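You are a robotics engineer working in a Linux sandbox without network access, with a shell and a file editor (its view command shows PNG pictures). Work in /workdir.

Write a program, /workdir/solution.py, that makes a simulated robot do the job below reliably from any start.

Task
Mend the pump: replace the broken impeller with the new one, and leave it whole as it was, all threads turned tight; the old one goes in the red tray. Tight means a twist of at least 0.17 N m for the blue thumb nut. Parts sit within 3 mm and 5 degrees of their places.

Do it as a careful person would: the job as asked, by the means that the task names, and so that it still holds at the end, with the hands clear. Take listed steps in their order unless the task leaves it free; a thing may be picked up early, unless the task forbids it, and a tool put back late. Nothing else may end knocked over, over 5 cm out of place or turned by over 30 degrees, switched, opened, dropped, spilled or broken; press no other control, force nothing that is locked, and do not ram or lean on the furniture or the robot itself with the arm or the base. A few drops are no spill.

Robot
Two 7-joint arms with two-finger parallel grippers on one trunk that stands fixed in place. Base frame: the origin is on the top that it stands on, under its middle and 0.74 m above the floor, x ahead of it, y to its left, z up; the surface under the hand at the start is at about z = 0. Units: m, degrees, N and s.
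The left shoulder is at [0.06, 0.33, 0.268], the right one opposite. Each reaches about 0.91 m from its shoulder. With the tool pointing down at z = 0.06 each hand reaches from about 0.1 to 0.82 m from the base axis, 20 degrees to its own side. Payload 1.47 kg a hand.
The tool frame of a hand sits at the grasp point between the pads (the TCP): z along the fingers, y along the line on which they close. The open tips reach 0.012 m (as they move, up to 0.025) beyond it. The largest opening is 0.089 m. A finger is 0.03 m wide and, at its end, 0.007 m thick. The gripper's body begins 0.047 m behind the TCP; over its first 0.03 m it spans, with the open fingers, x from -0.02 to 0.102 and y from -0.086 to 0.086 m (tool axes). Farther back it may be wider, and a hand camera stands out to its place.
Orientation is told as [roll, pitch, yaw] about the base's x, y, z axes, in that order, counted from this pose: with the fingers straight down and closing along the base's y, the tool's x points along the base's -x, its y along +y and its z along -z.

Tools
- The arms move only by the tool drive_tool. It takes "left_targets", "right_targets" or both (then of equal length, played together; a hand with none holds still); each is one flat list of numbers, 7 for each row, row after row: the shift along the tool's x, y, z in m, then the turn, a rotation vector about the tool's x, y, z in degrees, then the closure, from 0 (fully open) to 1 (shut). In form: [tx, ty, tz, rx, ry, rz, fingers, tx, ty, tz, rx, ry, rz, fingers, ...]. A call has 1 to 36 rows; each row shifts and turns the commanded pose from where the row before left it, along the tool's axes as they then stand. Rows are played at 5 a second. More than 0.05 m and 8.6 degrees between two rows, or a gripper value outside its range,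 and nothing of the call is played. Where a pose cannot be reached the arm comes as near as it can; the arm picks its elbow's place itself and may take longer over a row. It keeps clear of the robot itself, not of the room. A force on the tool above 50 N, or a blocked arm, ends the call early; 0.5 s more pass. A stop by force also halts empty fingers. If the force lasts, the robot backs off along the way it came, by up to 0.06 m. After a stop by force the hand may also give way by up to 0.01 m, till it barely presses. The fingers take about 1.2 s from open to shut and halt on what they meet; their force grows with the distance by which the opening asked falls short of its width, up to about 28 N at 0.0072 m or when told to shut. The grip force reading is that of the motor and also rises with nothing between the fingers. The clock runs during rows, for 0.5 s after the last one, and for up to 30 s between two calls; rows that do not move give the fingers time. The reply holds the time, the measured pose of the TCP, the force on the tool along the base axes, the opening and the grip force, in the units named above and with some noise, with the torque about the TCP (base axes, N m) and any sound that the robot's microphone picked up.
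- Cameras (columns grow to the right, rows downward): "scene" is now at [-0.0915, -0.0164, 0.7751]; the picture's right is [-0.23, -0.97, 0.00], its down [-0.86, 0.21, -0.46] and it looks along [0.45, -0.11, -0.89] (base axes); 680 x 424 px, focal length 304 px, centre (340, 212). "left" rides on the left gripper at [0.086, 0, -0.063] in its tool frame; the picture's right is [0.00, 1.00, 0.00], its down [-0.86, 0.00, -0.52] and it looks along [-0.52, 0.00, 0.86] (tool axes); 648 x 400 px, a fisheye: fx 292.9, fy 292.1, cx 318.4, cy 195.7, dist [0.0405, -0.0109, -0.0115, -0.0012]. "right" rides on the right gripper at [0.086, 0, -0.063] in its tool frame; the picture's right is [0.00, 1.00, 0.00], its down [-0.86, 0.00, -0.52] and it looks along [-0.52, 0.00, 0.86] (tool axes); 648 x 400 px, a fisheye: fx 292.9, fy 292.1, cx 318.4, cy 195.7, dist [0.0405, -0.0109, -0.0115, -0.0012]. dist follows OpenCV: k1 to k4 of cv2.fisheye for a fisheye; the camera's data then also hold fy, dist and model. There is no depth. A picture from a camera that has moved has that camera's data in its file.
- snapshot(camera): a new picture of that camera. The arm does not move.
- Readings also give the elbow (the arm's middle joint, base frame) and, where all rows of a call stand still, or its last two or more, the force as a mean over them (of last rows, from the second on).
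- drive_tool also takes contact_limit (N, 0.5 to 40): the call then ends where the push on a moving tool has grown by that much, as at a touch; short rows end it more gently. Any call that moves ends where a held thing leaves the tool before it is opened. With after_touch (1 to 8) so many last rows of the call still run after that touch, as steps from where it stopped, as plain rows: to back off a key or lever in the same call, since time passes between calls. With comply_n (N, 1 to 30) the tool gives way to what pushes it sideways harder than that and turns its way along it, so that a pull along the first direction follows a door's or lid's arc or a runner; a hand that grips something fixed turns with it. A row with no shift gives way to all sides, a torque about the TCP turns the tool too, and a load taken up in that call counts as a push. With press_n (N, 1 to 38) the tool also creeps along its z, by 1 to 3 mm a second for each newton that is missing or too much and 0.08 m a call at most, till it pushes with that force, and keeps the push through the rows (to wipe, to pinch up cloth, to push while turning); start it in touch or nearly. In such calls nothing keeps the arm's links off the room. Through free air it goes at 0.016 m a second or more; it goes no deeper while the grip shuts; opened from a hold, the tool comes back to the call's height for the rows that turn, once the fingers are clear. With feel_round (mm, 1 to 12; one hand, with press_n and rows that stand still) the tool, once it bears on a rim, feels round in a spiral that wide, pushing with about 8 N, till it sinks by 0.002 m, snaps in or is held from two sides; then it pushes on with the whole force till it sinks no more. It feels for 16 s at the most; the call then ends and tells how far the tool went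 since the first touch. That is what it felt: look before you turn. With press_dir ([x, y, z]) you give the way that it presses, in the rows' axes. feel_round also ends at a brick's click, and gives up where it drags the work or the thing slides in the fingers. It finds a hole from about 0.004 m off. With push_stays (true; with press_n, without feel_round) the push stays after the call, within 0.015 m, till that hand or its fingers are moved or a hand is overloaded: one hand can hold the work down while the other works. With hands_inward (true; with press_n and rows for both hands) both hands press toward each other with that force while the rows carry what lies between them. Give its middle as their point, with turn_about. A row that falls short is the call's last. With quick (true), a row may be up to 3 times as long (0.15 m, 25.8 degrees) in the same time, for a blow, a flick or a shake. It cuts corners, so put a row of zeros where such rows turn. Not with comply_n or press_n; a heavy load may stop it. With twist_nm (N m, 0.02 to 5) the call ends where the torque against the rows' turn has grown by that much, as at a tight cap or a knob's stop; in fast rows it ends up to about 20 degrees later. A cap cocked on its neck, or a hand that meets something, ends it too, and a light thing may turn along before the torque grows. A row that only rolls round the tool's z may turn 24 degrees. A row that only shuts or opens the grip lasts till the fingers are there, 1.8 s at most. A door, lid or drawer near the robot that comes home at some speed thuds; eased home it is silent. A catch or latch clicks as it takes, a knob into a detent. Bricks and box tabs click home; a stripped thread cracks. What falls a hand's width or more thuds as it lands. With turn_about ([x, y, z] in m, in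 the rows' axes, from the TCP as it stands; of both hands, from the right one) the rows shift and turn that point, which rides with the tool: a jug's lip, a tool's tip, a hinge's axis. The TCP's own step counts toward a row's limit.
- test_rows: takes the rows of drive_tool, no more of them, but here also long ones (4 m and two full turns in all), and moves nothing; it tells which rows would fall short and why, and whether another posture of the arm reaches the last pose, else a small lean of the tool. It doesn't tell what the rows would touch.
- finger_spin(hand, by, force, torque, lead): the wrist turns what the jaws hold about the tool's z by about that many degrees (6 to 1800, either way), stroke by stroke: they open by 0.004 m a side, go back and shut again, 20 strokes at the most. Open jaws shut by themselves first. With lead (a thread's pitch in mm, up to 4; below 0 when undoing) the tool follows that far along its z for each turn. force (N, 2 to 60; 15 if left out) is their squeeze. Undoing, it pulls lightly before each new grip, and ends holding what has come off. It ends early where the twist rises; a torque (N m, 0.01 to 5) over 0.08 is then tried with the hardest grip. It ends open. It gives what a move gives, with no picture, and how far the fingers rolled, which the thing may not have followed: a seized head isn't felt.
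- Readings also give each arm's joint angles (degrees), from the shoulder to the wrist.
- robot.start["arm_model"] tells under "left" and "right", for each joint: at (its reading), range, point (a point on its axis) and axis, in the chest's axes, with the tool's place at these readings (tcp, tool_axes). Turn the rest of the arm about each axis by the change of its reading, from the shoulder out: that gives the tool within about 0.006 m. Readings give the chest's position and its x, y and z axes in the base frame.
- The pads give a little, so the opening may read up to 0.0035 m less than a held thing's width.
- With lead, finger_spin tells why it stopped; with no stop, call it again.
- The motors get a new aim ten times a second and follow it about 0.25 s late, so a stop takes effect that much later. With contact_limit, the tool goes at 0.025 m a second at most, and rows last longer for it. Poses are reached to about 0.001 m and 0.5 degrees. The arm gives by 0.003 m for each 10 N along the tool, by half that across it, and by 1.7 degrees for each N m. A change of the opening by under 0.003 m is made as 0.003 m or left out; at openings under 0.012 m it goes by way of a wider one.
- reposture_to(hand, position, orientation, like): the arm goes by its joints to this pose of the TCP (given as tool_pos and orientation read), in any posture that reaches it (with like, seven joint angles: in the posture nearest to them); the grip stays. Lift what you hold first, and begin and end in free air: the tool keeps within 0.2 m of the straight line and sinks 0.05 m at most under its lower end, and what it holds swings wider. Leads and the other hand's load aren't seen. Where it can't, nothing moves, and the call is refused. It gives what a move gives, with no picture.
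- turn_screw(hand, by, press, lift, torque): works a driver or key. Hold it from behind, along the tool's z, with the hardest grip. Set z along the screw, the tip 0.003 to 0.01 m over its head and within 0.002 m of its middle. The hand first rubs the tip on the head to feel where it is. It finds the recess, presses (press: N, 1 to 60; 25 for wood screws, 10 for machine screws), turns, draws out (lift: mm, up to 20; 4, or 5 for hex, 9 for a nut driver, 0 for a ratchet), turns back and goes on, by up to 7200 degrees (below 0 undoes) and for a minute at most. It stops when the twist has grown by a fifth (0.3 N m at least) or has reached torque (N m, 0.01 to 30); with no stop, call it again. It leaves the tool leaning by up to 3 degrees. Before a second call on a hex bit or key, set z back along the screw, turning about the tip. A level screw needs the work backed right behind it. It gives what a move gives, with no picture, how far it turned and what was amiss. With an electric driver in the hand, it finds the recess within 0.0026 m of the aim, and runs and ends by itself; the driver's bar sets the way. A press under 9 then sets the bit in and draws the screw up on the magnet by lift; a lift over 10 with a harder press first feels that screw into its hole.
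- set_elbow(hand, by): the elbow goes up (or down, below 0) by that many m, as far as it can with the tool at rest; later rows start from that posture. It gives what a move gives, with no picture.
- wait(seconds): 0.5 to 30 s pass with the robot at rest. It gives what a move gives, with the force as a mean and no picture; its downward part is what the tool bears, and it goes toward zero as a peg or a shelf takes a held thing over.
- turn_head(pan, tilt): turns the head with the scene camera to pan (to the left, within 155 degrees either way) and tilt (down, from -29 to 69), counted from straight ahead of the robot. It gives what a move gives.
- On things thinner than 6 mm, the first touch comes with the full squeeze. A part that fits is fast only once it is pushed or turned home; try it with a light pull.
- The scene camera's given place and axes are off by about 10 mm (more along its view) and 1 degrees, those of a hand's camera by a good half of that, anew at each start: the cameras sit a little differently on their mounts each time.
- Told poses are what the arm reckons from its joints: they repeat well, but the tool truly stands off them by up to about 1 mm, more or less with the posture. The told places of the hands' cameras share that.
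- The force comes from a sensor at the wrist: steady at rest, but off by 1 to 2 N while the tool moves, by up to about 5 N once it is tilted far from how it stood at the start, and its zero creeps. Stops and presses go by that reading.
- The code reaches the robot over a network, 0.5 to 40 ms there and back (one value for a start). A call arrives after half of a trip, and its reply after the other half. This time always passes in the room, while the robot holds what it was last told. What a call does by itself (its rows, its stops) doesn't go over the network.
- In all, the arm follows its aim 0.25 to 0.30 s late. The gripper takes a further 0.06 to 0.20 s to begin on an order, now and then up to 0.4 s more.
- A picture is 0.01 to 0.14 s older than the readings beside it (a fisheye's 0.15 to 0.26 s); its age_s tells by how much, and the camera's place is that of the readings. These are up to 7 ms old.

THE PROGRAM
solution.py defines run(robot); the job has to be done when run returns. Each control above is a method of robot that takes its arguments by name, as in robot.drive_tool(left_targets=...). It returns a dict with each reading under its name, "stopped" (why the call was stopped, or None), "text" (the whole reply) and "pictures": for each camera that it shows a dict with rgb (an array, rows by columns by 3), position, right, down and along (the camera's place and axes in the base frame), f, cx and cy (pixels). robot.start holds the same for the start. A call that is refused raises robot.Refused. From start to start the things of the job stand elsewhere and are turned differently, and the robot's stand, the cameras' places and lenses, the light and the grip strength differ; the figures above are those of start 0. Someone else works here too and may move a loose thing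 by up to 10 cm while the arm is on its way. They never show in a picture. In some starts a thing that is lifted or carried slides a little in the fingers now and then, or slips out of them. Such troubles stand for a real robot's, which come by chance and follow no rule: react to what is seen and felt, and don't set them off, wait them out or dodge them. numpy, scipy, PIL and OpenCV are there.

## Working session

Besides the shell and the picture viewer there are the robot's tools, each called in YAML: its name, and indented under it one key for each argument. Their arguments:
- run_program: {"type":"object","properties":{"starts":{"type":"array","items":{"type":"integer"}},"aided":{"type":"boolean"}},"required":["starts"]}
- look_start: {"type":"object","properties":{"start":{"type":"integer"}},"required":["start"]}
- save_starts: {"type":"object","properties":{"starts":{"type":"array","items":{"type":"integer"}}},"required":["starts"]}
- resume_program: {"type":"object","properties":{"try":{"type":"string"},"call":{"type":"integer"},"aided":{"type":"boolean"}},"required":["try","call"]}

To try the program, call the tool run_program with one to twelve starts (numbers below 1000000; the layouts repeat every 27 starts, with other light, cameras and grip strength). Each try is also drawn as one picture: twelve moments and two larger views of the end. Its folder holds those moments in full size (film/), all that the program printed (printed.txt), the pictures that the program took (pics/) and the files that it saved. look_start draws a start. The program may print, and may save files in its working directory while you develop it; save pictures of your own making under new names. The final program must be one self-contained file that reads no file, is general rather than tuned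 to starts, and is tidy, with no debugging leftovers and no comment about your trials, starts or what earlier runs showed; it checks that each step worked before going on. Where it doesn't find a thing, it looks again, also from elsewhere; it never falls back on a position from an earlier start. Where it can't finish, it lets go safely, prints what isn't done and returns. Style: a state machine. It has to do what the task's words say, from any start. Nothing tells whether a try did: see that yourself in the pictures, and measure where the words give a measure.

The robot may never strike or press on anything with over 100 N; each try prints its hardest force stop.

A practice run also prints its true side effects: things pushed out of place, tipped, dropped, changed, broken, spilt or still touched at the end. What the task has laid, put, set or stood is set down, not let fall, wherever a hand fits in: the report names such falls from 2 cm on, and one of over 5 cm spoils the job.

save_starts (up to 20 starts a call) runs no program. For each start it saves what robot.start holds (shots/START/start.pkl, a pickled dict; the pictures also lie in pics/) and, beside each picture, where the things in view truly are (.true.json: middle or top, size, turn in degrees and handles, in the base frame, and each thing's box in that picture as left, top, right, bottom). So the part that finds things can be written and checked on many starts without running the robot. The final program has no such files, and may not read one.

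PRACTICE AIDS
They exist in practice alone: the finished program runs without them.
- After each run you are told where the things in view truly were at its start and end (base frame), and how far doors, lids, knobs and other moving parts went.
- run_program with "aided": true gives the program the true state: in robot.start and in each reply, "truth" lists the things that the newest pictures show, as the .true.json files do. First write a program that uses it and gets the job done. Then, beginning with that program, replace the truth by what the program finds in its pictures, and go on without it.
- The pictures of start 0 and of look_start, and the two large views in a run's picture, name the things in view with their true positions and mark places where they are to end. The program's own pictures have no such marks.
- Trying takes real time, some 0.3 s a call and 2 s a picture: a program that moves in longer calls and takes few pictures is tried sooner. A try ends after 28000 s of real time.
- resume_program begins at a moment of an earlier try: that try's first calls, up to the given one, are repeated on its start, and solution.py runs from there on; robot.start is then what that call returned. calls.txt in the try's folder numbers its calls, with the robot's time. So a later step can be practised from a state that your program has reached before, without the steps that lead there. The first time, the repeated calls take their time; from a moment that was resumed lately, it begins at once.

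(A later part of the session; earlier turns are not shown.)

```bash
cd /workdir; cat src/35_scene.py src/38_bench.py
```

```text
# ---------------------------------------------------------------- the things on the table

CELL, CORNER, CELLS = 0.005, np.array([-0.15, -0.7]), (160, 230)
GRID = CORNER + CELL * (np.moveaxis(np.indices(CELLS), 0, -1) + 0.5)
TALL, TALLEST = 0.15, 0.29
PITCHES, STEEP = range(-24, 25, 8), range(-64, -39, 8)  # of the tool: as a rule, and to stand a fallen part up
DEPTH = 0.008  # how far the finger tips reach below the centre of a grip
SEAT, HAND, LOOSE, SCRAPPED, ASTRAY = "on its seat", "in the hand", "lying loose", "in the tray", "not in sight"

# The width between the pads, the height on the part's axis, and the degrees between the ways of closing.
Grip = collections.namedtuple("Grip", "width centre step")


def cells(points):
    return tuple(np.clip((np.asarray(points)[..., :2] - CORNER) // CELL, 0, np.array(CELLS) - 1).astype(int).T)


def distances(point):
    return np.linalg.norm(GRID - point[:2], axis=-1)


def widened(heights, margin):
    size = 2 * round(margin / CELL) + 1
    return cv2.dilate(heights, cv2.getStructuringElement(cv2.MORPH_ELLIPSE, (size, size)))


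def tops(solids):
    """A map of how high the solids stand."""
    heights = np.zeros(CELLS)
    for solid in solids:
        points = solid.surface(0.004)
        np.maximum.at(heights, cells(points), points[:, 2])
    return heights


def carve(heights, views):
    """Lowers a map of how high anything can stand: where the table is seen, nothing is in the line of sight."""
    heights = heights.copy()
    for view in views:
        bare = ndimage.binary_erosion(view.mask("table"))
        for z in (0, 0.015, 0.03, 0.05, 0.08, 0.11, 0.14, 0.17, 0.2, 0.23, 0.26):
            doubtful = heights > z
            points = np.insert(GRID[doubtful], 2, z, axis=1)
            if z < view.eye[2] - 0.05:
                heights[doubtful] = np.where(view.sample(bare, points), z, heights[doubtful])
    return np.minimum(heights, ndimage.median_filter(heights, 3))


class Relief:
    """A height map that tells what room the hand has."""

    MARGINS = (0, 0.005, 0.01, 0.015, 0.02, 0.03)

    def __init__(self, heights):
        self.layers = {margin: widened(heights, margin) for margin in self.MARGINS}

    def rise_needed(self, points, margin):
        return float(np.max(self.layers[margin][cells(points)] - points[:, 2]))

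    def room(self, points):
        """The widest sideways margin that the points keep; below zero where they touch."""
        return max([margin for margin in self.MARGINS if self.rise_needed(points, margin) < 0], default=-1)


class Part:
    """A loose thing: what it looks like, how it can be held, and where it was last seen."""

    def __init__(self, name, shape, colour, *, grips=(), rescue=None, trim=(), period=0, tumbles=(), thread=0.0):
        self.name, self.shape, self.colour = name, shape, colour
        self.trim = list(trim)  # pieces of another colour
        self.grips, self.rescue = grips, rescue  # when it stands, the best first; when it has tumbled
        self.period = period  # degrees after which it looks the same again; 0 for a round part
        self.tumbles = tumbles  # tilts other than upright at which it can come to rest
        self.thread = thread  # how far above its seat it can be screwed
        self.points = surface(shape + self.trim)
        self.marks = self.points[::len(self.points) // 30]
        self.height, self.radius = self.points[:, 2].max(), np.linalg.norm(self.points[:, :2], axis=1).max()
        self.middle = np.array([*self.points[:, :2].mean(axis=0), self.height / 2])
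        self.pose, self.place, self.seat = None, ASTRAY, None

    @property
    def solids(self):
        return [] if self.place in (ASTRAY, HAND) else placed(self.shape + self.trim, self.pose)

    @property
    def tumbled(self):
        return tilt(self.pose) > 12

    def sits_at(self, pose):
        askew = wrap(bearing(self.pose[:, 0]) - bearing(pose[:, 0]), self.period) if self.period else 0
        return np.linalg.norm((self.pose - pose)[:3, 3]) < 0.0025 and max(tilt(self.pose), abs(askew)) < 4

    def seen_at(self, pose):
        self.pose, self.place = pose, LOOSE
        if self.seat is not None:
            seat = raised(self.seat, np.clip(pose[2, 3] - self.seat[2, 3], 0, self.thread))
            if self.sits_at(seat):
                self.pose, self.place = seat, SEAT

    def bottom(self, pose):
        return put(pose, self.points)[:, 2].min()

    def resting(self, point, level, yaw=0, tipped=0, roll=0):
        """Its pose where it lies on a level surface, with its middle over the point."""
        pose = frame(point) @ spin(yaw) @ frame(axes=rotation([0, tipped, 0])) @ spin(roll) @ frame(-self.middle)
        return raised(pose, level - self.bottom(pose)) if tipped else at_height(pose, level)

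    def rest_poses(self, point, level):
        """For each tilt at which it can lie, the ways in which it can be turned."""
        groups = []
        for tipped in (0, *self.tumbles):
            turns = range(0, 360, 30) if tipped % 180 else [0]
            rolls = range(0, self.period or 1, 45 if tipped % 180 else 15)
            groups.append([self.resting(point, level, yaw, tipped, roll) for yaw in turns for roll in rolls])
        return groups

    def grip_poses(self, grip):
        """Tool poses that close across it, upright or pitched."""
        centre, tools = put(self.pose, grip.centre * UP), []
        lowest = max(centre[2] - DEPTH, self.bottom(self.pose) + 0.001)
        for angle, pitch in itertools.product(range(0, 360, grip.step), PITCHES[:-2] if self.tumbled else PITCHES):
            across = self.pose[:3, :3] @ unit(angle)
            tool = pitched_tool(centre, bearing(across) + 90, pitch)
            # The part is to sit near the corner of the pads that will be the lower one when it is set down.
            uphill = 0.006 if self.tumbled else 0.007 * np.clip(4 * tool[2, 0], -1, 1)
            corner = put(tool, (uphill - 0.015 * np.sign(tool[2, 0]), 0, finger_reach(grip.width)))
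            if abs(across[2]) < 0.14:
                tools.append(tool @ frame((uphill, 0, (lowest - corner[2]) / tool[2, 2])))
        return tools

    def shows_in(self, view, pose, screens):
        return view.sees(put(pose, self.marks), screens).mean() > 0.45

    def likeness(self, pose, views, screens):
        """How well its outline covers patches of its colour, in the pictures that show its place."""
        overlaps = [view.overlap(placed(self.shape, pose), self.colour, placed(self.trim, pose), screens)
                    for view in views if self.shows_in(view, pose, screens)]
        return sum(overlaps) / max(len(overlaps), 1)

    def shuffle(self, pose, views, leeway, screens, about):
        """Moves it by coarse steps, as long as its outline comes to cover its colour better."""
        best = pose, self.likeness(pose, views, screens)
        steps = [step for step in np.diag(leeway) if step[:3].max() > 0.002 or step[3:].max() > 2]
        for share, step in itertools.product((1, 1, 0.5, 0.5), steps):
            poses = [about @ twist(sign * share * step) @ inverse(about) @ best[0] for sign in (1, -1)]
            best = surest([best, *((pose, self.likeness(pose, views, screens) - 0.005) for pose in poses)])
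        return best[0]

    def refine(self, pose, views, leeway, screens, about=None):
        """Fits it to the pictures; gives the pose and how well edges and colour bear that out."""
        about = frame(put(pose, self.middle)) if about is None else about
        fits = [fit(self.shape + self.trim, guess, views, leeway, about, screens)
                for guess in (pose, self.shuffle(pose, views, leeway, screens, about))]
        return surest([(pose, math.sqrt(support * self.likeness(pose, views, screens))) for pose, support in fits])


def surest(fits):
    return max(fits, key=lambda fitted: fitted[1])


def find_pump(views):
    """Three blue knobs, at the height of the nuts and as far apart as the studs."""
    studs = np.array([stud[:3, 3] for stud in STUDS])
    best, best_score = None, 0.5
    for view in views:
        knobs = [view.on_level(patch.mean(axis=0), PLATE_HEIGHT + BOSS_TOP + 0.01) for patch in view.blobs("blue")]
        for first, second in itertools.permutations(knobs, 2):
            for stud in studs[1:]:
                if abs(np.linalg.norm(second - first) - np.linalg.norm(stud - studs[0])) < 0.012:
                    turn = spin(bearing(second - first) - bearing(stud - studs[0]))
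                    pose = at_height(frame(first - put(turn, studs[0])) @ turn, PLATE_HEIGHT)
                    misses = [min(np.linalg.norm((knob - point)[:2]) for knob in knobs) for point in put(pose, studs)]
                    points = put(pose, studs + (BOSS_TOP + 0.01) * UP)
                    echoes = [other.sample(ndimage.binary_dilation(other.mask("blue"), iterations=8), points).mean()
                              for other in views if other is not view] if sum(misses) < 0.015 else [-9]
                    score = sum(echoes) - sum(misses) * 20
                    if score > best_score:
                        best, best_score = pose, score
    return best


KNURL, INLET = Grip(0.0245, 0.0095, 15), Grip(0.0336, 0.043, 15)
VANE_ENDS, HUB, RIM = Grip(0.042, 0.013, 90), Grip(0.016, 0.0238, 15), Grip(0.042, 0.004, 15)
ON_TABLE = (0, TRAY_FLOOR, BOARD_HEIGHT)  # levels on which a part can come to lie
ON_PUMP = (PLATE_HEIGHT, PLATE_HEIGHT + BOSS_TOP, PLATE_HEIGHT + STUD_TOP)
STANDING, LYING = (0.005, 0.005, 0.0005, 0, 0, 10), (0.005, 0.005, 0.003, 8, 8, 10)  # leeway of a fit
SURE, PLAIN = 0.6, 0.78  # scores of a fit that will do, and of one that leaves no doubt
OVERHANG = 0.025  # how far a tall thing may stand out beyond what is seen of it
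FROM_POSTS = np.min([distances(post) for post in POSTS], axis=0)


class Bench:
    """All that is known about the table."""

    def __init__(self):
        self.nuts = [Part("nut", KNOB, "blue", grips=[KNURL], rescue=KNURL, trim=COLLAR, tumbles=(46, 90, 180),
                          thread=THREAD) for _ in STUDS]
        self.housing = Part("housing", HOUSING, "pale", grips=[INLET], rescue=INLET._replace(centre=0.052),
                            period=360, tumbles=(90,))
        self.old = Part("old impeller", ROTOR, "brown", grips=[HUB], rescue=RIM, tumbles=(90, 130, 180))
        self.new = Part("new impeller", ROTOR + VANES, "pale", grips=[VANE_ENDS, HUB], rescue=RIM,
                        period=90, tumbles=(134, 111, 180))
        self.tray = Part("tray", TRAY, "red", period=180)
        self.parts = [*self.nuts, self.housing, self.old, self.new, self.tray]
        self.pump, self.clutter = None, np.full(CELLS, TALLEST)

    def place_pump(self, pose):
        self.pump = self.new.seat = self.old.seat = self.housing.seat = pose
        for nut, stud in zip(self.nuts, STUDS):
            nut.seat = pose @ raised(stud, BOSS_TOP)
        for part in (*self.nuts, self.housing, self.old):
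            part.pose, part.place = part.seat, SEAT

    def lying(self, place):
        return [part for part in self.parts if part.place == place]

    def fallen(self):
        """Parts that are still needed, and have tumbled or lie on the pump."""
        return [part for part in self.lying(LOOSE)
                if part not in (self.old, self.tray) and (part.tumbled or part.pose[2, 3] > 0.03)]

    def solids(self, without=None):
        pump = [] if self.pump is None else placed(PLATE + PINS + STAND, self.pump)
        return MAST_FOOT + pump + [solid for part in self.parts if part is not without for solid in part.solids]

    def screens(self, without=None):
        """All that is known to hide things from the camera."""
        return COLUMNS + self.solids(without)

    def relief(self, without=None, overhang=OVERHANG):
        """The arm keeps clear of the robot by itself, so only the feet of that count here."""
        own = (FROM_POSTS < 0.12) | (GRID[..., 0] < 0)
        unseen = max([part.height for part in self.lying(ASTRAY)], default=0)
        clutter = np.minimum(self.clutter, np.where(own, 0.02, TALLEST))
        overhangs = widened(clutter * (clutter > TALL), overhang)
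        return Relief(np.max([clutter, overhangs, tops(self.solids(without)) + unseen], axis=0))

    def parking(self, part, near):
        """Bare spots on the table that leave room round the part, the handiest first."""
        heights = np.pad(np.maximum(self.clutter, tops(self.solids()))[1:-1, 1:-1], 1, constant_values=TALLEST)
        from_low, from_high, from_tall = (CELL * ndimage.distance_transform_edt(heights < z) for z in (0.002, 0.045, TALL))
        room = np.minimum(from_low - part.radius, from_high - 0.045)
        awkward = sum(np.maximum(berth - distances(post), 0) for post, berth in zip(POSTS, (0.27, 0.21, 0.26)))
        awkward += sum(np.maximum(lack, 0) for lack in (0.19 - from_tall, distances(SHOULDER) - 0.52, 3 * (0.04 - room)))
        cost = np.where((room > 0.012) & (GRID[..., 0] > 0.1), 0.2 * distances(near) + awkward, np.inf)
        for _ in range(10):
            if np.isfinite(cost).any():
                spot = np.append(GRID[np.unravel_index(cost.argmin(), CELLS)], 0)
                cost[distances(spot) < 0.06] = np.inf
                yield spot

    def distrust(self, point, radius):
        """Counts a place as cluttered until the table is seen there again."""
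        self.clutter = np.maximum(self.clutter, 0.03 * (distances(point) < radius))

    def account_for(self, solids):
        """What is known by its shape no longer counts as clutter."""
        self.clutter[widened(tops(solids), 0.02) > 0] = 0

    def is_in_tray(self, point):
        return bool(np.all(np.abs(put(inverse(self.tray.pose), point)) < (0.055, 0.04, 0.03)))

    def shows_in_tray(self, part, view):
        return any(self.is_in_tray(point) for point, _ in self.leads(part, part.colour, [view], (TRAY_FLOOR,)))

    def leads(self, part, colour, views, levels):
        """Where patches of the colour and of the part's size would lie on these levels, if something bears it there."""
        known, on_pump = widened(tops(self.solids(part)), 0.005 + part.radius / 2), levels is ON_PUMP
        alike = [solid for other in self.parts if other is not part and other.colour == part.colour
                 for solid in other.solids] + ([] if on_pump else placed(PLATE, self.pump))

        def ignore(view, pixels):
            points = view.on_level(pixels, levels[0] + part.height / 2)
            off_map = np.linalg.norm(GRID[cells(points)] - points[:, :2], axis=1) > CELL
            walled = (self.clutter[cells(points)] > 0.12) | (FROM_POSTS[cells(points)] < 0.075)
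            for z in (0.05, 0.09, 0.13):
                walled |= self.clutter[cells(view.on_level(pixels, z))] > 0.22
            return off_map | walled | np.isfinite(nearest(alike, view.eye, view.rays(pixels)))

        found = [(put(part.seat, part.middle), part.seat[2, 3])] if on_pump and part.seat is not None else []
        for view in views:
            for patch, level in itertools.product(view.blobs(colour, ignore), levels):
                point = view.on_level(patch.mean(axis=0), level + part.height / 2)
                size = math.sqrt(len(patch)) * view.pixel_size(point) / (2 * part.radius)
                fresh = all(np.linalg.norm(point - other) > 0.15 * part.radius for other, _ in found)
                if 0.3 < size < 1.2 and fresh and level <= known[cells(point)] + 0.002:
                    found.append((point, level))
        return found

    def locate(self, part, views):
        """The part's likeliest pose in the pictures, and how well they bear it out."""
        screens, fits, on_plate = self.screens(part), [(None, 0.0)], copy.copy(part)
        on_plate.colour = part.colour.replace("pale", "bright")  # the plate is a dull grey itself
        for model, levels, leeway in ((part, ON_TABLE, STANDING), (on_plate, ON_PUMP, LYING)):
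            ranked = []
            for point, level in self.leads(part, model.colour, views, levels):
                pose = part.resting(point, level)
                nearby = sorted((view for view in views if part.shows_in(view, pose, screens)),
                                key=lambda view: view.pixel_size(point))[:3]
                ranked.append((model.likeness(pose, nearby, screens) + 0.04 * len(nearby), point, level, nearby))
            for likeness, point, level, nearby in sorted(ranked, key=lambda lead: -lead[0])[:4]:
                for guesses in part.rest_poses(point, level):
                    if likeness < 0.32 or surest(fits)[1] > PLAIN:
                        break
                    guesses.sort(key=lambda pose: -model.likeness(pose, nearby, screens))
                    play = leeway if tilt(guesses[0]) < 1 else LYING
                    for pose, score in (model.refine(guess, nearby, play, screens) for guess in guesses[:6]):
                        sunk = max(level - part.bottom(pose) - 0.002, 0)
                        fits.append((pose, score - 0.07 * (tilt(pose) > 12) - 30 * sunk))
        return surest(fits)
```

```bash
cd /workdir; cat src/40_hand.py
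```

```text
# ---------------------------------------------------------------- the arm

SHOULDER_JOINT = SHOULDER + 0.268 * UP
WIDEST = 0.089
SQUEEZE = 0.008  # by how much the opening asked falls short of a part's width, for the full grip


class Trouble(Exception):
    """A step has not worked out."""


def outward(point):
    return bearing(point - SHOULDER)


def wrist_angle(tool):
    """The last joint's angle: zero where the camera points away from the shoulder."""
    return wrap(outward(tool[:3, 3]) - heading_of(tool))


def arm_line(tool):
    """From the shoulder joint to the wrist joint."""
    axis, forearm = tool[:3, 2], unit(outward(tool[:3, 3])) - UP
    ahead = forearm - (forearm @ axis) * axis
    return tool[:3, 3] - 0.247 * axis - 0.076 * ahead / (np.linalg.norm(ahead) + 1e-9) - SHOULDER_JOINT


def arm_points(tool, opening):
    """Points on the hand, and on the forearm as it stands with the elbow up."""
    line, upper, lower = arm_line(tool), 0.298, 0.351
    span = np.linalg.norm(line)
    slope = math.acos(min((span ** 2 + lower ** 2 - upper ** 2) / (2 * span * lower), 1)) - math.asin(line[2] / span)
    forearm = frame(SHOULDER_JOINT + line) @ spin(bearing(-line)) @ frame(axes=rotation([0, -math.degrees(slope), 0]))
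    return np.vstack([put(tool, hand_points(opening)), put(forearm, FOREARM)])


def upright_tool(point, wrist):
    return tool_pose(point, outward(point) - wrist)


def leg(start, end, step=0.045, turn=8.0, roll=None):
    """Poses along a straight line, rolling the way that keeps the wrist within its range."""
    if roll is None:
        roll = wrap(outward(end[:3, 3]) - outward(start[:3, 3])) + wrist_angle(start) - wrist_angle(end)
    shift, lean = end[:3, 3] - start[:3, 3], lean_of(end) - lean_of(start)
    count = math.ceil(max(np.linalg.norm(shift) / step, (abs(roll) + np.linalg.norm(lean)) / turn, 1) - 1e-6)
    return [tool_pose(start[:3, 3] + share * shift, heading_of(start) + share * roll, lean_of(start) + share * lean)
            for share in np.arange(1, count + 1) / count]


def course(start, end):
    """Like a leg, but bent round the arms' bases and the mast."""
    poses = leg(start, end, step=0.03)
    for post in map(frame, POSTS):
        berth = min(0.19, apart(start, post), apart(end, post))
        for pose in poses:
            pose[:2, 3] = post[:2, 3] + (pose - post)[:2, 3] * max(1, berth / apart(pose, post))
    return [start, *poses]


def difference(start, end):
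    """The step from one pose to another, in millimetres and degrees."""
    step = inverse(start) @ end
    return np.array([*step[:3, 3] * 1000, *rotation_vector(step)])


def on_line(poses, pose):
    """The pose that lies nearest to the given one on a path of like steps."""
    near = min(poses, key=lambda other: np.linalg.norm(difference(other, pose)))
    step = difference(poses[-2], poses[-1])
    rest = step * (difference(near, pose) @ step) / (step @ step + 1e-9)
    return near @ frame(rest[:3] / 1000, rotation(rest[3:]))


class Hand:
    """One arm, with the pose and the opening that it was last told."""

    def __init__(self, robot, side):
        self.robot, self.side, self.reply = robot, side, robot.start
        self.aim, self.opening = self.pose, WIDEST
        self.adrift = False  # whether feeling round has shifted the commanded pose, which shows at the next move

    def read(self, name):
        return self.reply[f"{self.side}_{name}"]

    @property
    def pose(self):
        axes = Rotation.from_euler("xyz", self.read("orientation"), degrees=True).as_matrix()
        return tool_pose(self.read("tool_pos"), 180, rotation_vector(axes))

    @property
    def gap(self):
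        return self.read("finger_gap")

    @property
    def wrung(self):
        """How far the upper arm or the forearm is turned about itself; this creeps up as the arm picks its own elbow."""
        joints = np.abs(self.read("joint angles"))
        return max(joints[2], joints[4] - 60)

    def rows(self, poses):
        """The rows for the poses, and where they end. Rows count in tenths of a millimetre, so the rest is carried on."""
        numbers, aim = [], self.aim
        for pose in poses:
            step = inverse(aim) @ pose
            row = np.round([*step[:3, 3], *rotation_vector(step), np.clip(1 - self.opening / WIDEST, 0, 1)], 4)
            numbers, aim = numbers + row.tolist(), aim @ twist(row[:6])
        return {f"{self.side}_targets": numbers}, aim

    def play(self, poses, opening=None, **limit):
        """Drives through the poses; tells whether the force or twist given as a limit ended that early."""
        self.opening = self.opening if opening is None else opening
        for first in range(0, len(poses), 36):
            batch, start = poses[first:first + 36], self.aim
            rows, end = self.rows(batch)
            self.reply = self.robot.drive_tool(**rows, **limit)
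            self.aim, stopped = end, self.reply["stopped"]
            if stopped and "as far along as the tool got" in stopped:
                self.aim = on_line([start, *batch], self.pose)
            elif stopped or (self.adrift and np.linalg.norm(difference(start, end)) > 1):
                self.aim, self.adrift = self.pose, False
            elif np.linalg.norm(difference(end, self.pose)) > 8:
                self.back_out([start, *batch])
                stopped = "the arm falls short of its aim"
            if stopped and limit and "asked" in stopped:
                return True
            if stopped:
                raise Trouble(stopped)
        return False

    def back_out(self, poses):
        """Goes back a little along the way that it came, from where the arm could go no farther."""
        self.aim = self.pose
        reached = np.argmin([np.linalg.norm(difference(pose, self.aim)) for pose in poses])
        rows, _ = self.rows(self.path([poses[max(reached - 2, 0)]]))
        self.reply = self.robot.drive_tool(**rows)
        self.aim = self.pose

    def path(self, goals, **pace):
        poses = [self.aim]
        for goal in goals:
            poses += leg(poses[-1], goal, **pace)
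        return poses[1:]

    def move(self, *goals):
        self.play(self.path(goals))

    def touch(self, goal, force=5.0, step=0.002):
        """Moves slowly toward the goal; tells whether something was met on the way."""
        return self.play(self.path([goal], step=step), contact_limit=force)

    def set_fingers(self, opening):
        self.play([self.aim], opening)

    def rest(self):
        """Lets the arm come to rest. Rows only add up steps, so the readings correct the idea of where they have led."""
        self.reply = self.robot.wait(seconds=0.5)
        self.aim = self.aim @ twist(0.5 * difference(self.aim, self.pose) * (0.001, 0.001, 0.001, 1, 1, 1))

    def feel_round(self):
        """Presses down and feels round for the hole."""
        rows, _ = self.rows([self.aim] * 3)
        self.reply = self.robot.drive_tool(**rows, press_n=10, feel_round=4, press_dir=(-self.aim[2, :3]).tolist())
        self.aim, self.adrift = self.pose, not self.reply["stopped"]
        if "left the tool" in (self.reply["stopped"] or ""):
            raise Trouble(self.reply["stopped"])

    def reaches(self, *goals):
        rows, _ = self.rows(self.path(goals, step=0.15, turn=45))
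        return "every row is in reach" in self.robot.test_rows(**rows)["text"]

    def raise_elbow(self):
        if self.wrung > 40:
            self.reply = self.robot.set_elbow(hand=self.side, by=0.3)

    def reposture(self, goal, like):
        angles = Rotation.from_matrix(goal[:3, :3] @ tool_pose((0, 0, 0), 180)[:3, :3].T).as_euler("xyz", degrees=True)
        self.reply = self.robot.reposture_to(hand=self.side, position=goal[:3, 3].tolist(),
                                             orientation=angles.tolist(), like=like)
        self.aim = self.pose
```

```bash
cd /workdir; cat src/50_mechanic.py
```

```text
# ---------------------------------------------------------------- looking, fetching and setting down

CLEARANCE = 0.015
HOVER = 0.05
LOOKOUTS = [tool_pose((0.36, -0.38, 0.36), 0), tool_pose((0.36, -0.14, 0.36), 0), tool_pose((0.30, 0.06, 0.36), 40)]
CALIBRATION = [(-120, 0.04, 0.2), (-60, -0.05, 0.17), (0, 0.05, 0.2), (0, -0.05, 0.17),
               (60, 0.05, 0.17), (120, -0.04, 0.2), (120, 0.04, 0.17)]  # wrist angle, sideways, height
IN_HAND = (0.0004, 0.0006, 0.004, 0.3, 3, 4)


def strain(tool):
    """How awkward a pose is for the arm."""
    wrist, span, lean = abs(wrist_angle(tool)), np.linalg.norm(arm_line(tool)), np.linalg.norm(lean_of(tool))
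    flips = lean > 36 and not 75 < wrist < 110  # leant far, the tool has to stay square to the forearm
    if wrist > 152 or span > 0.645 or flips:
        return math.inf
    return (wrist / 120) ** 4 + lean / 4 + 120 * max(0.15 - span, span - 0.61, 0)


def least_tilt(hold, pitches):
    """How nearly upright a part that is held so can be turned."""
    return min(tilt(pitched_tool((0, 0, 0), 0, pitch) @ hold) for pitch in pitches)


class Mechanic:
    """What the right hand can do with the things on the bench."""

    def __init__(self, robot, bench):
        self.robot, self.bench, self.hand = robot, bench, Hand(robot, "right")
        self.camera = Camera(robot.start["pictures"]["right"], self.hand.pose)
        self.load, self.grip = None, None  # the part in the fingers, and how they have taken it
        self.hold = None  # its pose in the tool's frame
        self.rounds = itertools.cycle([((0, 0, 0), 0), ((-0.07, 0, 0), -45), ((-0.03, -0.05, 0), 45)])

    # -------- moving

    def route(self, goal, relief):
        """Straight up, across at no more height than is needed, and straight down."""
        def height(tool):
            load = [put(tool @ self.hold, self.load.points)] if self.load else []
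            points = np.vstack([arm_points(tool, self.hand.opening), *load])
            return tool[2, 3] + max(relief.rise_needed(points, 0.02) + CLEARANCE, 0)

        poses = course(self.hand.aim, goal)
        needed = ndimage.maximum_filter([height(pose) for pose in poses], 3)
        heights = np.minimum(np.maximum.accumulate(needed), np.maximum.accumulate(needed[::-1])[::-1])
        return [at_height(pose, z) for pose, z in zip(poses, heights)]

    def travel(self, goal):
        self.hand.move(*self.route(goal, self.bench.relief()), goal)
        self.hand.raise_elbow()

    def choose(self, options, opening, extra_cost=lambda tool: 0, relief=None):
        """The best of some tool poses: with room round it, easy on the wrist, and in reach."""
        relief, ranked = relief or self.bench.relief(), []
        for tool in (tool for tool in options if strain(tool) < math.inf):
            room = relief.room(arm_points(tool, opening))
            roll = abs(wrist_angle(tool) - wrist_angle(self.hand.aim))
            cost = strain(tool) + extra_cost(tool) + roll / 180 + 0.02 / (max(room, 0) + 0.005)
            if room >= 0 and cost < math.inf:
                ranked.append((cost, tool))
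        for _, tool in sorted(ranked, key=lambda option: option[0])[:30]:
            across = self.route(tool, relief)
            if self.hand.reaches(*across[:-1:3], across[-1], tool):
                return tool
        return None

    def descend(self, tool):
        """Lowers the open fingers with care; tells whether they have got there."""
        return not self.hand.touch(tool, step=0.005) or self.hand.aim[2, 3] < tool[2, 3] + 0.002

    # -------- looking

    def look(self):
        self.hand.rest()
        picture = self.robot.snapshot(camera="right")["pictures"]["right"]
        view = View(self.camera, picture, self.hand.pose, self.hand.gap)
        if self.bench.pump is not None:
            self.bench.clutter = carve(self.bench.clutter, [view])
        return view

    def blindness(self, tool, points, part):
        """The share of the points that other things than the part would hide from the camera."""
        eye = (tool @ self.camera.mount)[:3, 3]
        return np.mean(nearest(self.bench.screens(part), eye, points - eye) < 1)

    def look_at(self, point, heights, unlike=None, part=None):
        """A picture from above the point, if there is a way to take one; `unlike` is a heading to keep away from."""
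        points = put(part.pose, part.marks) if part else point + [0.02 * unit(angle) for angle in range(0, 360, 45)]

        def drawback(tool):
            return 20 * apart(tool, frame(point)) + 6 * self.blindness(tool, points, part)

        headings, relief = range(0, 360, 15), self.bench.relief(overhang=2 * OVERHANG)
        if unlike is not None:
            headings = [heading for heading in headings if 55 < abs(wrap(heading - unlike)) < 125]
        for height in heights:
            tools = [tool_pose(point + height * UP + ahead * unit(heading), heading)
                     for heading in headings for ahead in (0, 0.04)]
            tool = self.choose(tools, self.hand.opening, drawback, relief)
            if tool is not None:
                self.travel(tool)
                return [self.look()]
        return []

    def look_round(self):
        """Pictures of the whole table, from other places than the last time."""
        views, (shift, roll) = [], next(self.rounds)
        for lookout in LOOKOUTS:
            self.travel(frame(shift) @ lookout @ spin(roll))
            views.append(self.look())
        return views

    def measure_pump(self, guess, views):
        """Pictures from all round the pump give its pose and the camera's true mounting together."""
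        centre, away = at_height(guess, 0)[:3, 3], outward(guess[:3, 3])
        self.travel(tool_pose(centre + 0.34 * UP, away))
        views = [*views, self.look()]
        for wrist, sideways, height in CALIBRATION:
            tool = tool_pose(centre + sideways * unit(away - wrist + 90) + height * UP, away - wrist)
            if self.hand.reaches(tool):
                self.hand.move(tool)
                views.append(self.look())
        knobs = [solid for stud in STUDS for solid in placed(KNOB, raised(stud, BOSS_TOP))]
        leeway, mount = (0.02, 0.02, 0, 0, 0, 8), (0.006, 0.006, 0.006, 0.8, 0.8, 0.8)
        pose, _ = fit(knobs[::2], guess, views, leeway, spans=(45, 30, 15, 8), mount_leeway=mount, match=View.match_knobs)
        pose, support = fit(PLATE + HOUSING + knobs, pose, views, leeway, mount_leeway=mount)
        if support < SURE:
            raise Trouble("the pump does not look as it should")
        return pose, views

    def recognise(self, part, views):
        """Whether the part is where it is thought to be; if so, its pose is made exact."""
        leeway = STANDING if tilt(part.pose) < 1 else LYING
        pose, score = part.refine(part.pose, views, leeway, self.bench.screens(part))
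        if score > SURE:
            part.pose = pose
        return score > SURE

    def spot(self, part, views):
        """Whether the pictures show the part anywhere; if so, that is its pose."""
        pose, score = self.bench.locate(part, views)
        if score > SURE:
            part.seen_at(pose)
        return score > SURE

    def follow_up(self, part, views):
        """The same, but a doubtful find is first looked at from close by, which adds to the pictures."""
        pose, score = self.bench.locate(part, views)
        if score > PLAIN:
            part.seen_at(pose)
        elif score > 0.45:
            point, heights = put(pose, part.middle), (0.09, 0.15, 0.22)
            views += self.look_at(point, heights)
            views += self.look_at(point, heights, heading_of(self.hand.aim))
            self.spot(part, views)
        return part.place != ASTRAY

    def search(self, part):
        """Looks for a part where it was last seen, then round that place, and then all over the table."""
        part.place, views = ASTRAY, []
        centre = at_height(self.bench.pump if part.pose is None else part.pose, 0)[:3, 3]
        for point in [centre, centre] + [centre + 0.12 * unit(angle) for angle in range(0, 360, 90)]:
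            views += self.look_at(point, (0.22, 0.3), heading_of(views[-1].tool) if len(views) == 1 else None)
            if len(views) > 1 and self.follow_up(part, views):
                return
        if not self.follow_up(part, views + self.look_round()):
            raise Trouble(f"the {part.name} is not to be found")

    def measure_hold(self, view):
        """Finds how the load now sits in the fingers; tells whether the picture shows it there."""
        pose = view.tool @ self.hold
        about = tool_pose(put(pose, self.grip.centre * UP), heading_of(view.tool))
        pose, score = self.load.refine(pose, [view], IN_HAND, self.bench.screens(), about)
        if score > 0.5:
            self.hold = inverse(view.tool) @ pose
        return score > 0.5

    # -------- fetching

    def grasp(self, part, grip):
        self.hand.set_fingers(grip.width - SQUEEZE)
        if not -0.004 < self.hand.gap - grip.width < 0.003:
            raise Trouble(f"the fingers have not closed on the {part.name}")

    def take(self, part, grip):
        """Counts a grasped part as the load; the jaws have drawn it to their middle."""
        self.load, self.grip, self.hold, part.place = part, grip, inverse(self.hand.pose) @ part.pose, HAND
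        self.hold[1, 3] -= put(self.hold, grip.centre * UP)[1]

    def plan_grip(self, part):
        """Opens the fingers for the best grip that there is room for; gives it, and the tool's pose in the part's frame."""
        def drawback(tool):
            hold = inverse(tool) @ part.pose
            if part.tumbled:
                later = least_tilt(hold, [*STEEP, *PITCHES])
            else:
                later = (180 - tilt(hold)) / 2 + (strain(part.seat @ inverse(hold)) if part.period == 360 else 0)
            return later + 6 * self.blindness(tool, put(part.pose, part.marks), part)

        grips = [part.rescue] if part.tumbled else part.grips
        for overhang, grip, slack in itertools.product((OVERHANG, 0), grips, (0.016, 0.008)):
            tool = self.choose(part.grip_poses(grip), grip.width + slack, drawback, self.bench.relief(part, overhang))
            if tool is not None:
                self.hand.set_fingers(grip.width + slack)
                return grip, inverse(part.pose) @ tool
        part.place = ASTRAY  # a closer look may show more room
        raise Trouble(f"there is no room to take hold of the {part.name}")

    def approach(self, part, relative):
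        """Brings the open fingers round a loose part, looking on the way; tells whether it is still there."""
        tool = part.pose @ relative
        views = self.look_at(at_height(part.pose, tool[2, 3])[:3, 3], (HOVER, 0.1, 0.16), heading_of(tool), part)
        views = [view for view in views if part.shows_in(view, part.pose, self.bench.screens(part))]
        if views and not self.recognise(part, views):
            return False
        self.travel(raised(part.pose @ relative, HOVER))
        if not self.recognise(part, views + [self.look()]):
            return False
        measured = part.pose
        self.hand.move(raised(measured @ relative, HOVER))
        if not self.descend(measured @ relative):
            return False
        view = self.look()
        hidden = not part.shows_in(view, measured, self.bench.screens(part))
        there = hidden or (self.recognise(part, [view]) and apart(part.pose, measured) < 0.0025)
        part.pose = measured
        return there

    def pick_up(self, part):
        grip, relative = self.plan_grip(part)
        if part.place == SEAT:
            self.travel(raised(part.pose @ relative, 0.03))
            if not self.descend(part.pose @ relative):
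                raise Trouble(f"something is in the way of the {part.name}")
        elif not self.approach(part, relative):
            part.place = ASTRAY
            raise Trouble(f"the {part.name} is not where it was seen")
        self.grasp(part, grip)
        self.take(part, grip)
        self.lift()

    def lift(self):
        """Draws the load straight up, till it is clear of any pins."""
        part, start = self.load, self.hand.aim
        rise = max(self.bench.relief().rise_needed(put(start @ self.hold, part.points), 0) + 0.002, 0.008)
        if self.hand.touch(raised(start, rise), force=12, step=0.004):
            self.hand.move(start)
            self.release(ASTRAY)
            raise Trouble(f"the {part.name} does not come off")

    # -------- setting down

    def release(self, place):
        part = self.load
        part.pose, part.place, self.load = self.hand.pose @ self.hold, place, None
        self.hand.set_fingers(self.grip.width + 0.012)
        self.hand.move(raised(self.hand.aim, 0.035))

    def confirm(self, part):
        """Sees how a part that was let go has come to rest."""
        if part.tumbled or not self.recognise(part, [self.look()]):
            self.search(part)

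    def landed(self, tool, level):
        """The tool at the height where the load, or else a finger, meets the level."""
        tips = put(tool, surface(fingers(self.grip.width + 0.012)) + 0.001 * UP)
        return raised(tool, level - min(self.load.bottom(tool @ self.hold), tips[:, 2].min()))

    def landings(self, spots, level, pitches=PITCHES):
        """Tool poses that set the load down over one of the spots."""
        for pitch in pitches:
            tool = pitched_tool((0, 0, 0), 0, pitch)
            tool = self.landed(frame(-put(tool @ self.hold, self.load.middle)) @ tool, level)
            for spot, heading in itertools.product(spots, range(0, 360, 15)):
                yield frame((*spot[:2], 0)) @ spin(heading) @ tool

    def set_down(self, level):
        """Lowers the load and lets go, if it comes to bear on the level; tells whether it has."""
        part, landing = self.load, self.landed(self.hand.aim, level)
        met = self.hand.touch(raised(landing, -0.008), force=3.5, step=0.003)
        if not met or self.hand.aim[2, 3] > landing[2, 3] + 0.007:
            return False
        pose = self.hand.pose @ self.hold
        self.release(LOOSE)
        if not part.tumbled:
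            part.pose = part.resting(put(pose, part.middle), level, bearing(pose[:, 0]))
        return True

    def berths(self):
        """Tool poses that set the load down on a bare spot, as nearly upright as the arm can turn it."""
        part, spots = self.load, list(self.bench.parking(self.load, self.hand.aim[:3, 3]))
        choices = [self.landings([spot], 0) for spot in spots]
        if least_tilt(self.hold, STEEP) < least_tilt(self.hold, PITCHES):
            choices.insert(0, self.landings(spots, 0, STEEP))
        for tools in choices:
            tool = self.choose(tools, self.grip.width + 0.012,
                               lambda tool: tilt(tool @ self.hold) + 500 * part.bottom(tool @ self.hold))
            if tool is not None:
                yield tool

    def park(self):
        part = self.load
        for tool in self.berths():
            spot = put(tool @ self.hold, part.middle) * (1, 1, 0)
            self.travel(raised(tool, 0.02))
            view = self.look()
            if view.is_bare(spot, part.radius + 0.01, placed(part.shape + part.trim, view.tool @ self.hold)):
                self.measure_hold(view)
                if self.set_down(0):
                    return self.confirm(part)
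                self.bench.distrust(spot, part.radius)
                raise Trouble(f"the {part.name} finds no footing")
        raise Trouble(f"there is no room to set the {part.name} down")

    def lay_in_tray(self):
        part, tray = self.load, self.bench.tray
        spots = put(tray.pose, [(along, 0, 0) for along in (0, 0.025, -0.025)])
        tool = self.choose(self.landings(spots, TRAY_FLOOR), self.grip.width + 0.012,
                           lambda tool: 20 * apart(tool @ self.hold, tray.pose) + tilt(tool @ self.hold) / 10)
        if tool is None:
            raise Trouble("the tray is out of reach")
        self.travel(raised(tool, 0.04))
        if tray.likeness(tray.pose, [self.look()], self.bench.screens(tray)) < 0.7:
            tray.place = ASTRAY
            raise Trouble("the tray is not where it was seen")
        if not self.set_down(TRAY_FLOOR):
            raise Trouble(f"the {part.name} finds no footing in the tray")
        if not self.bench.shows_in_tray(part, self.look()):
            self.search(part)
        if not self.bench.is_in_tray(put(part.pose, part.middle)):
            raise Trouble(f"the {part.name} has not stayed in the tray")
        part.place = SCRAPPED

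    def insert(self, seat, entry):
        """Lowers the load over the pins, which it meets `entry` above the seat; gives the pose that it has come to."""
        part, hand = self.load, self.hand
        tool = self.choose([seat @ spin(yaw) @ inverse(self.hold) for yaw in range(0, 360, part.period or 15)],
                           self.grip.width + 0.012)
        if tool is None:
            raise Trouble(f"the {part.name} cannot be brought to its seat")
        seat = tool @ self.hold
        self.travel(raised(tool, entry + CLEARANCE))
        for _ in range(3):
            if not self.measure_hold(self.look()):
                raise Trouble(f"the {part.name} does not sit well in the fingers")
            tool = seat @ inverse(self.hold)
            home = tool[2, 3]
            hand.move(raised(tool, entry + 0.008))
            hand.touch(raised(tool, -0.002), force=4)
            if hand.pose[2, 3] > home + entry - 0.003:
                hand.feel_round()
            if home + 0.0015 < hand.pose[2, 3] < home + entry - 0.002:
                hand.touch(at_height(hand.pose, home - 0.002), force=12)
            if hand.pose[2, 3] < home + 0.002:
                return seat
            self.lift()
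            hand.move(at_height(hand.aim, home + entry + CLEARANCE))
        raise Trouble(f"the {part.name} does not go onto its seat")

    def fit_on_pins(self, pin_top, rest=0.0):
        """Puts the load on its pins, where it comes to rest that far above its seat, and sees that it has."""
        part = self.load
        seat = self.insert(raised(part.seat, rest), pin_top - rest)
        self.release(LOOSE)
        part.pose = seat
        self.confirm(part)
        if not part.sits_at(seat):
            raise Trouble(f"the {part.name} does not sit in its place")
        part.pose, part.place = seat, SEAT

    # -------- after trouble

    def come_free(self):
        """Lifts the load clear, if the fingers still have it; opens them otherwise."""
        self.hand.rest()
        if self.load and self.hand.gap < self.grip.width - 0.004:
            self.load.pose, self.load.place, self.load = self.hand.pose @ self.hold, ASTRAY, None
        if self.load:
            self.lift()
        elif self.hand.opening < self.hand.gap - 0.002:
            self.hand.set_fingers(min(self.hand.gap + 0.012, WIDEST))

    def take_stock(self):
        """Looks over the table; what is not seen where it was is astray."""
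        views = self.look_round()
        for part in self.bench.parts:
            if part.place == LOOSE and not self.recognise(part, views):
                part.place = ASTRAY
```

```bash
cd /workdir; cat src/60_job.py; cat src/90_debug.py
```

```text
# ---------------------------------------------------------------- the job

PATIENCE = 12  # how often a state may be entered
WRUNG = 65  # degrees from which the arm is unwound
# A tool pose and joint angles for each arm: the left out of the way, the right ready for work.
LEFT_REST = tool_pose((0.26, 0.30, 0.52), 205), [55, -42, -18, 98, -14, 122, -120]
RIGHT_REST = tool_pose((0.39, 0, 0.38), 45), [45, 0, 0, 88, 0, 88, 0]  # with the upper arm upright


class State(enum.Enum):
    READY_ARMS = "getting the arms ready"
    UNWIND = "unwinding the arm"
    SURVEY = "finding the pump"
    SEARCH = "looking for a part"
    SET_RIGHT = "standing a fallen part up"
    REMOVE_NUT = "taking a nut off"
    REMOVE_HOUSING = "taking the housing off"
    SCRAP_OLD = "putting the old impeller in the tray"
    FIT_NEW = "fitting the new impeller"
    FIT_HOUSING = "putting the housing back"
    PLACE_NUT = "putting a nut on its stud"
    RUN_DOWN = "screwing a nut down"
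    TIGHTEN = "tightening a nut"
    INSPECT = "looking the work over"
    RECOVER = "recovering"
    FINISH = "finishing"


class Job:
    """The state machine. Each state does one piece of work and checks it; what is left to do decides the next."""

    def __init__(self, robot):
        self.robot, self.bench = robot, Bench()
        self.mechanic = Mechanic(robot, self.bench)
        self.hand = self.mechanic.hand
        self.tight, self.inspected = set(), False

    def run(self, state=State.READY_ARMS):
        visits = collections.Counter()
        while state is not State.FINISH and visits[state] < PATIENCE:
            visits[state] += state is not State.UNWIND
            try:
                getattr(self, state.name.lower())()
                state = self.next_state(state)
            except (Trouble, self.robot.Refused) as trouble:
                print(f"While {state.value}: {trouble}")
                state = State.RECOVER
        self.finish()

    def next_state(self, last):
        bench = self.bench
        opening = bench.new.place != SEAT
        due = {State.UNWIND: self.hand.wrung > WRUNG and last is not State.UNWIND,
               State.SURVEY: bench.pump is None,
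               State.SEARCH: bench.lying(ASTRAY),
               State.SET_RIGHT: bench.fallen(),
               State.REMOVE_NUT: (opening or bench.housing.place != SEAT) and self.nuts(SEAT),
               State.REMOVE_HOUSING: opening and bench.housing.place == SEAT,
               State.SCRAP_OLD: bench.old.place != SCRAPPED,
               State.FIT_NEW: opening,
               State.FIT_HOUSING: bench.housing.place != SEAT,
               State.RUN_DOWN: self.raised_nuts(),
               State.PLACE_NUT: self.nuts(LOOSE),
               State.TIGHTEN: len(self.tight) < len(bench.nuts),
               State.INSPECT: not self.inspected}
        return next((state for state in due if due[state]), State.FINISH)

    def nuts(self, place):
        return [nut for nut in self.bench.nuts if nut.place == place]

    def raised_nuts(self):
        return [nut for nut in self.nuts(SEAT) if nut.pose[2, 3] > nut.seat[2, 3] + 0.003]

    # -------- the states

    def ready_arms(self):
        left, right = Hand(self.robot, "left"), self.hand
        left.play(leg(left.aim, at_height(left.aim, 0.45), roll=0), opening=0.02)
        left.reposture(*LEFT_REST)
        right.play(leg(right.aim, at_height(right.aim, 0.4), roll=0))
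        right.reposture(*RIGHT_REST)

    def unwind(self):
        with contextlib.suppress(Trouble):  # wrung, the arm may not get all the way
            self.mechanic.travel(RIGHT_REST[0])
        for _ in range(3):
            if self.hand.wrung > 30 and self.hand.pose[2, 3] > 0.25:
                with contextlib.suppress(self.robot.Refused):
                    self.hand.reposture(*RIGHT_REST)

    def survey(self):
        mechanic, bench = self.mechanic, self.bench
        views = mechanic.look_round()
        mechanic.camera.learn_table(views)
        guess = find_pump(views)
        if guess is None:
            raise Trouble("the pump is not to be found")
        pose, views = mechanic.measure_pump(guess, views)
        bench.place_pump(pose)
        bench.clutter = carve(bench.clutter, views)
        bench.account_for(bench.solids())
        for part in bench.lying(ASTRAY):
            mechanic.spot(part, views)
            bench.account_for(part.solids)

    def search(self):
        part = self.bench.lying(ASTRAY)[0]
        self.mechanic.search(part)
        self.bench.account_for(part.solids)

    def set_right(self):
        self.mechanic.pick_up(self.bench.fallen()[0])
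        self.mechanic.park()

    def remove_nut(self):
        Spanner(self.mechanic, self.nuts(SEAT)[0]).unscrew()
        self.mechanic.park()

    def remove_housing(self):
        self.mechanic.pick_up(self.bench.housing)
        self.mechanic.park()

    def scrap_old(self):
        self.mechanic.pick_up(self.bench.old)
        self.mechanic.lay_in_tray()

    def fit_new(self):
        self.mechanic.pick_up(self.bench.new)
        if self.mechanic.grip is HUB:  # too short a hold to go far with: it is only to get it out of a tight spot
            self.mechanic.park()
        else:
            self.mechanic.fit_on_pins(SHAFT_TOP)

    def fit_housing(self):
        self.mechanic.pick_up(self.bench.housing)
        self.mechanic.fit_on_pins(STUD_TOP)

    def place_nut(self):
        self.mechanic.pick_up(self.nuts(LOOSE)[0])
        self.mechanic.fit_on_pins(STUD_TOP - BOSS_TOP, rest=THREAD)

    def run_down(self):
        nut = self.raised_nuts()[0]
        spanner = Spanner(self.mechanic, nut)
        if not spanner.run_down():
            spanner.unscrew()
            raise Trouble("the nut does not run down its thread")
        nut.pose = nut.seat
        spanner.let_go()

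    def tighten(self):
        nut = next(nut for nut in self.bench.nuts if nut not in self.tight)
        spanner = Spanner(self.mechanic, nut)
        twist_held = spanner.tighten()
        spanner.let_go()
        if twist_held < 1.2 * TIGHT:
            raise Trouble("the nut is not tight yet")
        self.tight.add(nut)

    def inspect(self):
        mechanic, bench = self.mechanic, self.bench
        views = mechanic.look_at(bench.tray.pose[:3, 3], (0.15, 0.22, 0.3), part=bench.tray) or mechanic.look_round()
        if not any(bench.shows_in_tray(bench.old, view) for view in views):
            bench.old.place = bench.tray.place = ASTRAY
            raise Trouble("the old impeller is not to be seen in the tray")
        views = mechanic.look_at(bench.pump[:3, 3], (0.12, 0.2))
        views += mechanic.look_at(bench.pump[:3, 3], (0.12, 0.2), unlike=heading_of(self.hand.aim))
        for part in (bench.housing, *bench.nuts):
            if not (views and mechanic.recognise(part, views) and part.sits_at(part.seat)):
                raise Trouble(f"the {part.name} does not sit in its place")
            part.pose = part.seat
        self.inspected = True

    def recover(self):
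        self.mechanic.come_free()
        if self.hand.wrung > WRUNG:
            self.unwind()
        if self.mechanic.load:
            self.mechanic.park()
        self.mechanic.take_stock()

    def finish(self):
        """Empties the hand, takes it out of the way, and tells what is not done."""
        mechanic, bench, hand = self.mechanic, self.bench, self.hand
        mishaps = contextlib.suppress(Trouble, self.robot.Refused)
        with mishaps:
            mechanic.come_free()
            if mechanic.load:
                mechanic.park()
        if mechanic.load:
            with mishaps:
                hand.touch(at_height(hand.aim, 0.0), force=3.5, step=0.005)
            with mishaps:
                mechanic.release(LOOSE)
        with mishaps:
            mechanic.travel(LOOKOUTS[1])
        wanted = {part: SCRAPPED if part is bench.old else SEAT for part in bench.parts if part is not bench.tray}
        undone = [f"{part.name} {part.place}, not {place}" for part, place in wanted.items() if part.place != place]
        undone += ["nut not tightened" for nut in bench.nuts if nut not in self.tight]
        print("Not done: " + "; ".join(undone) + "." if undone else "The pump is mended.")


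def run(robot):
    Job(robot).run()


# ================= DEV ONLY
import pickle, re, time, traceback, os
np.set_printoptions(precision=2, suppress=True, linewidth=250)
_log = open('log.txt', 'w'); _pics = []; _S = dict(t=0, truth={}, n=0, n0=0)
def L(*a):
    print(f"{_S['t']:6.1f}", *a, file=_log, flush=True)
def _mm(p): return np.round(np.asarray(p)[:3, 3] * 1000, 1).tolist() if np.ndim(p) == 2 else np.round(np.asarray(p) * 1000, 1).tolist()
def _P(p): return 'none' if p is None else f"{_mm(p)} yaw{bearing(p[:, 0]):.1f} tilt{tilt(p):.1f}"
def _T(p): return f"{_mm(p)} w{wrist_angle(p):.0f} lean{np.round(lean_of(p)[:2], 1).tolist()}"
class Spy:
    def __init__(s, r): s.r = r; s.start = r.start; s.Refused = r.Refused; s.n = _S['n0']
    def __getattr__(s, name):
        def call(**k):
            s.n += 1
            rep = getattr(s.r, name)(**k)
            _S['t'] = rep.get('time', _S['t']) or _S['t']; _S['n'] = s.n
            if name == 'snapshot':
                _S['pic'] = rep['pictures'].get('right'); _S['truth'] = rep.get('truth')
            elif name == 'test_rows':
                if 'every row is in reach' not in rep['text']: L('   test_rows', rep['text'][:110].replace('\n', ' '))
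            elif name != 'wait':
                o = {a: b for a, b in k.items() if 'targets' not in a and a not in ('position', 'orientation', 'like')}
                L(f"   #{s.n} {name[:5]}", len(k.get('right_targets', [])) // 7, o or '', _mm(rep['right_tool_pos']), rep['right_orientation'], 'F', rep['right_force'], 'Tz', rep['right_ft_torque'][2], 'gap', rep['right_finger_gap'], 'J', [round(rep['right_joint angles'][i]) for i in (2, 4, 6)], (rep['stopped'] or '')[:150], [l for l in rep['text'].split('\n') if 'sound' in l.lower()] or '')
                extra = [l for l in rep['text'].split('\n') if l.strip() and not re.match(r'(time|left_|right_|chest |head pan|truth|right joints|left joints|stops so far)', l)]
                if extra and not rep['stopped'] and name != 'set_elbow': L('      TEXT', ' | '.join(extra)[:400])
            return rep
        return call
def _wrap(cls, name, show):
    f = getattr(cls, name)
    def g(self, *a, **k):
        try: r = f(self, *a, **k)
        except Trouble as e:
            if cls is Job: L(f'!! {name}:', str(e)[:110])
            raise
        t = show(self, a, r)
        if t is not None: L(name, t)
        return r
    setattr(cls, name, g)
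def _truth(part, pose):
    t = _S['truth']
    if not t or pose is None: return ''
    t = t['things'] if isinstance(t, dict) else t
    key = {'nut': 'blue thumb nut', 'housing': 'pump housing', 'old impeller': 'broken impeller', 'new impeller': 'new impeller', 'tray': 'red tray'}[part.name]
    c = [o for o in t if o['name'] == key and 'centre' in o]
    if not c: return 'truth none'
    mid = put(pose, (-0.003 if key == 'pump housing' else 0, 0, part.height / 2))
    o = min(c, key=lambda o: np.linalg.norm(mid - o['centre']))
    return f"err{_mm(mid - o['centre'])} tt{o['tilt']} ty{o['yaw']:.0f}"
def _look(s, a, v):
    _pics.append(dict(pic=_S['pic'], tool=v.tool, gap=s.hand.gap, truth=_S['truth'], t=_S['t'], n=_S['n'], mount=s.camera.mount.copy(), table=s.camera.table, hold=s.hold if s.load else None, load=s.load and s.load.name,
                      pump=s.bench.pump, parts=[(p.pose, p.place) for p in s.bench.parts], clutter=s.bench.clutter.astype(np.float16)))
    return f'{len(_pics) - 1} {_T(v.tool)}'
_refine = Part.refine
def _ref(s, *a, **k):
    r = _S['fit'] = _refine(s, *a, **k); return r
Part.refine = _ref
_wrap(Mechanic, 'look', _look)
_wrap(Mechanic, 'choose', lambda s, a, r: 'none' if r is None else _T(r))
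_wrap(Mechanic, 'measure_pump', lambda s, a, r: _P(r[0]))
_wrap(Mechanic, 'measure_hold', lambda s, a, r: f"{s.load.name} {_S['fit'][1]:.2f} {_mm(s.hold)} tilt{tilt(s.hand.pose @ s.hold):.1f} yaw{bearing(s.hold[:, 0]):.1f} {_truth(s.load, s.hand.pose @ s.hold)}")
_wrap(Mechanic, 'recognise', lambda s, a, r: f"{a[0].name} n{len(a[1])} {_S['fit'][1]:.2f} {_P(_S['fit'][0])} {_truth(a[0], _S['fit'][0])}")
_wrap(Bench, 'locate', lambda s, a, r: f"{a[0].name} n{len(a[1])} {r[1]:.2f} {_P(r[0])} {_truth(a[0], r[0])}")
_wrap(View, 'is_bare', lambda s, a, r: None if r else 'NO')
_wrap(Mechanic, 'take', lambda s, a, r: f"{a[0].name} {_mm(s.hold)}")
_wrap(Mechanic, 'release', lambda s, a, r: a[0])
_wrap(Mechanic, 'insert', lambda s, a, r: 'ok')
_wrap(Spanner, 'tighten', lambda s, a, r: f'twist {r:.2f}')
_wrap(Spanner, 'run_down', lambda s, a, r: f'{r} height {s.height * 1000:.1f} sweep {s.low} {s.high}')
_states = []
def _plain(o): return {k: v for k, v in vars(o).items() if isinstance(v, (np.ndarray, float, int, str, bool, type(None)))}
def _trans(s, a, r):
    m = s.mechanic
    _states.append(pickle.dumps(dict(t=_S['t'], state=r.name, cam=_plain(m.camera), bench=_plain(s.bench), parts=[_plain(p) for p in s.bench.parts], hand=_plain(s.hand), n=_S['n'], tight=[s.bench.nuts.index(n) for n in s.tight])))
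    return f"-> {r.name} call {_S['n']}"
_wrap(Job, 'next_state', _trans)
for _st in State: _wrap(Job, _st.name.lower(), lambda s, a, r: None)
def _restore(robot):
    best = None
    for f in open('/workdir/resume.txt').read().split():
        for b in pickle.load(open(f'/workdir/runs/{f}/states.pkl', 'rb')):
            d = pickle.loads(b); miss = abs(d['t'] - robot.start['time']) + 100 * np.linalg.norm(d['hand']['aim'][:3, 3] - robot.start['right_tool_pos'])
            if best is None or miss < best[0]: best = (miss, d)
    d = best[1]; print('resumed', d['state'], round(best[0], 2)); _S['n0'] = d['n'] + 1
    robot.start['pictures'] = robot.snapshot(camera='right')['pictures']
    job = Job(Spy(robot)); m = job.mechanic
    for o, v in [(m.camera, d['cam']), (job.bench, d['bench']), (job.hand, d['hand'])]: vars(o).update(v)
    for p, v in zip(job.bench.parts, d['parts']): vars(p).update({k: v[k] for k in ('pose', 'place', 'seat')})
    job.tight = {job.bench.nuts[i] for i in d['tight']}
    return job, State[d['state']]
def run(robot):
    try:
        job, state = _restore(robot) if robot.start['time'] > 1 else (Job(Spy(robot)), State.READY_ARMS)
        globals().get('_experiment', lambda job, state: job.run(state))(job, state)
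    except Exception:
        L(traceback.format_exc()); print('EXC at', _S['t'], traceback.format_exc()[-110:])
    print('end', _S['t'])
    pickle.dump(_pics, open('log.pkl', 'wb')); pickle.dump(_states, open('states.pkl', 'wb'))
```

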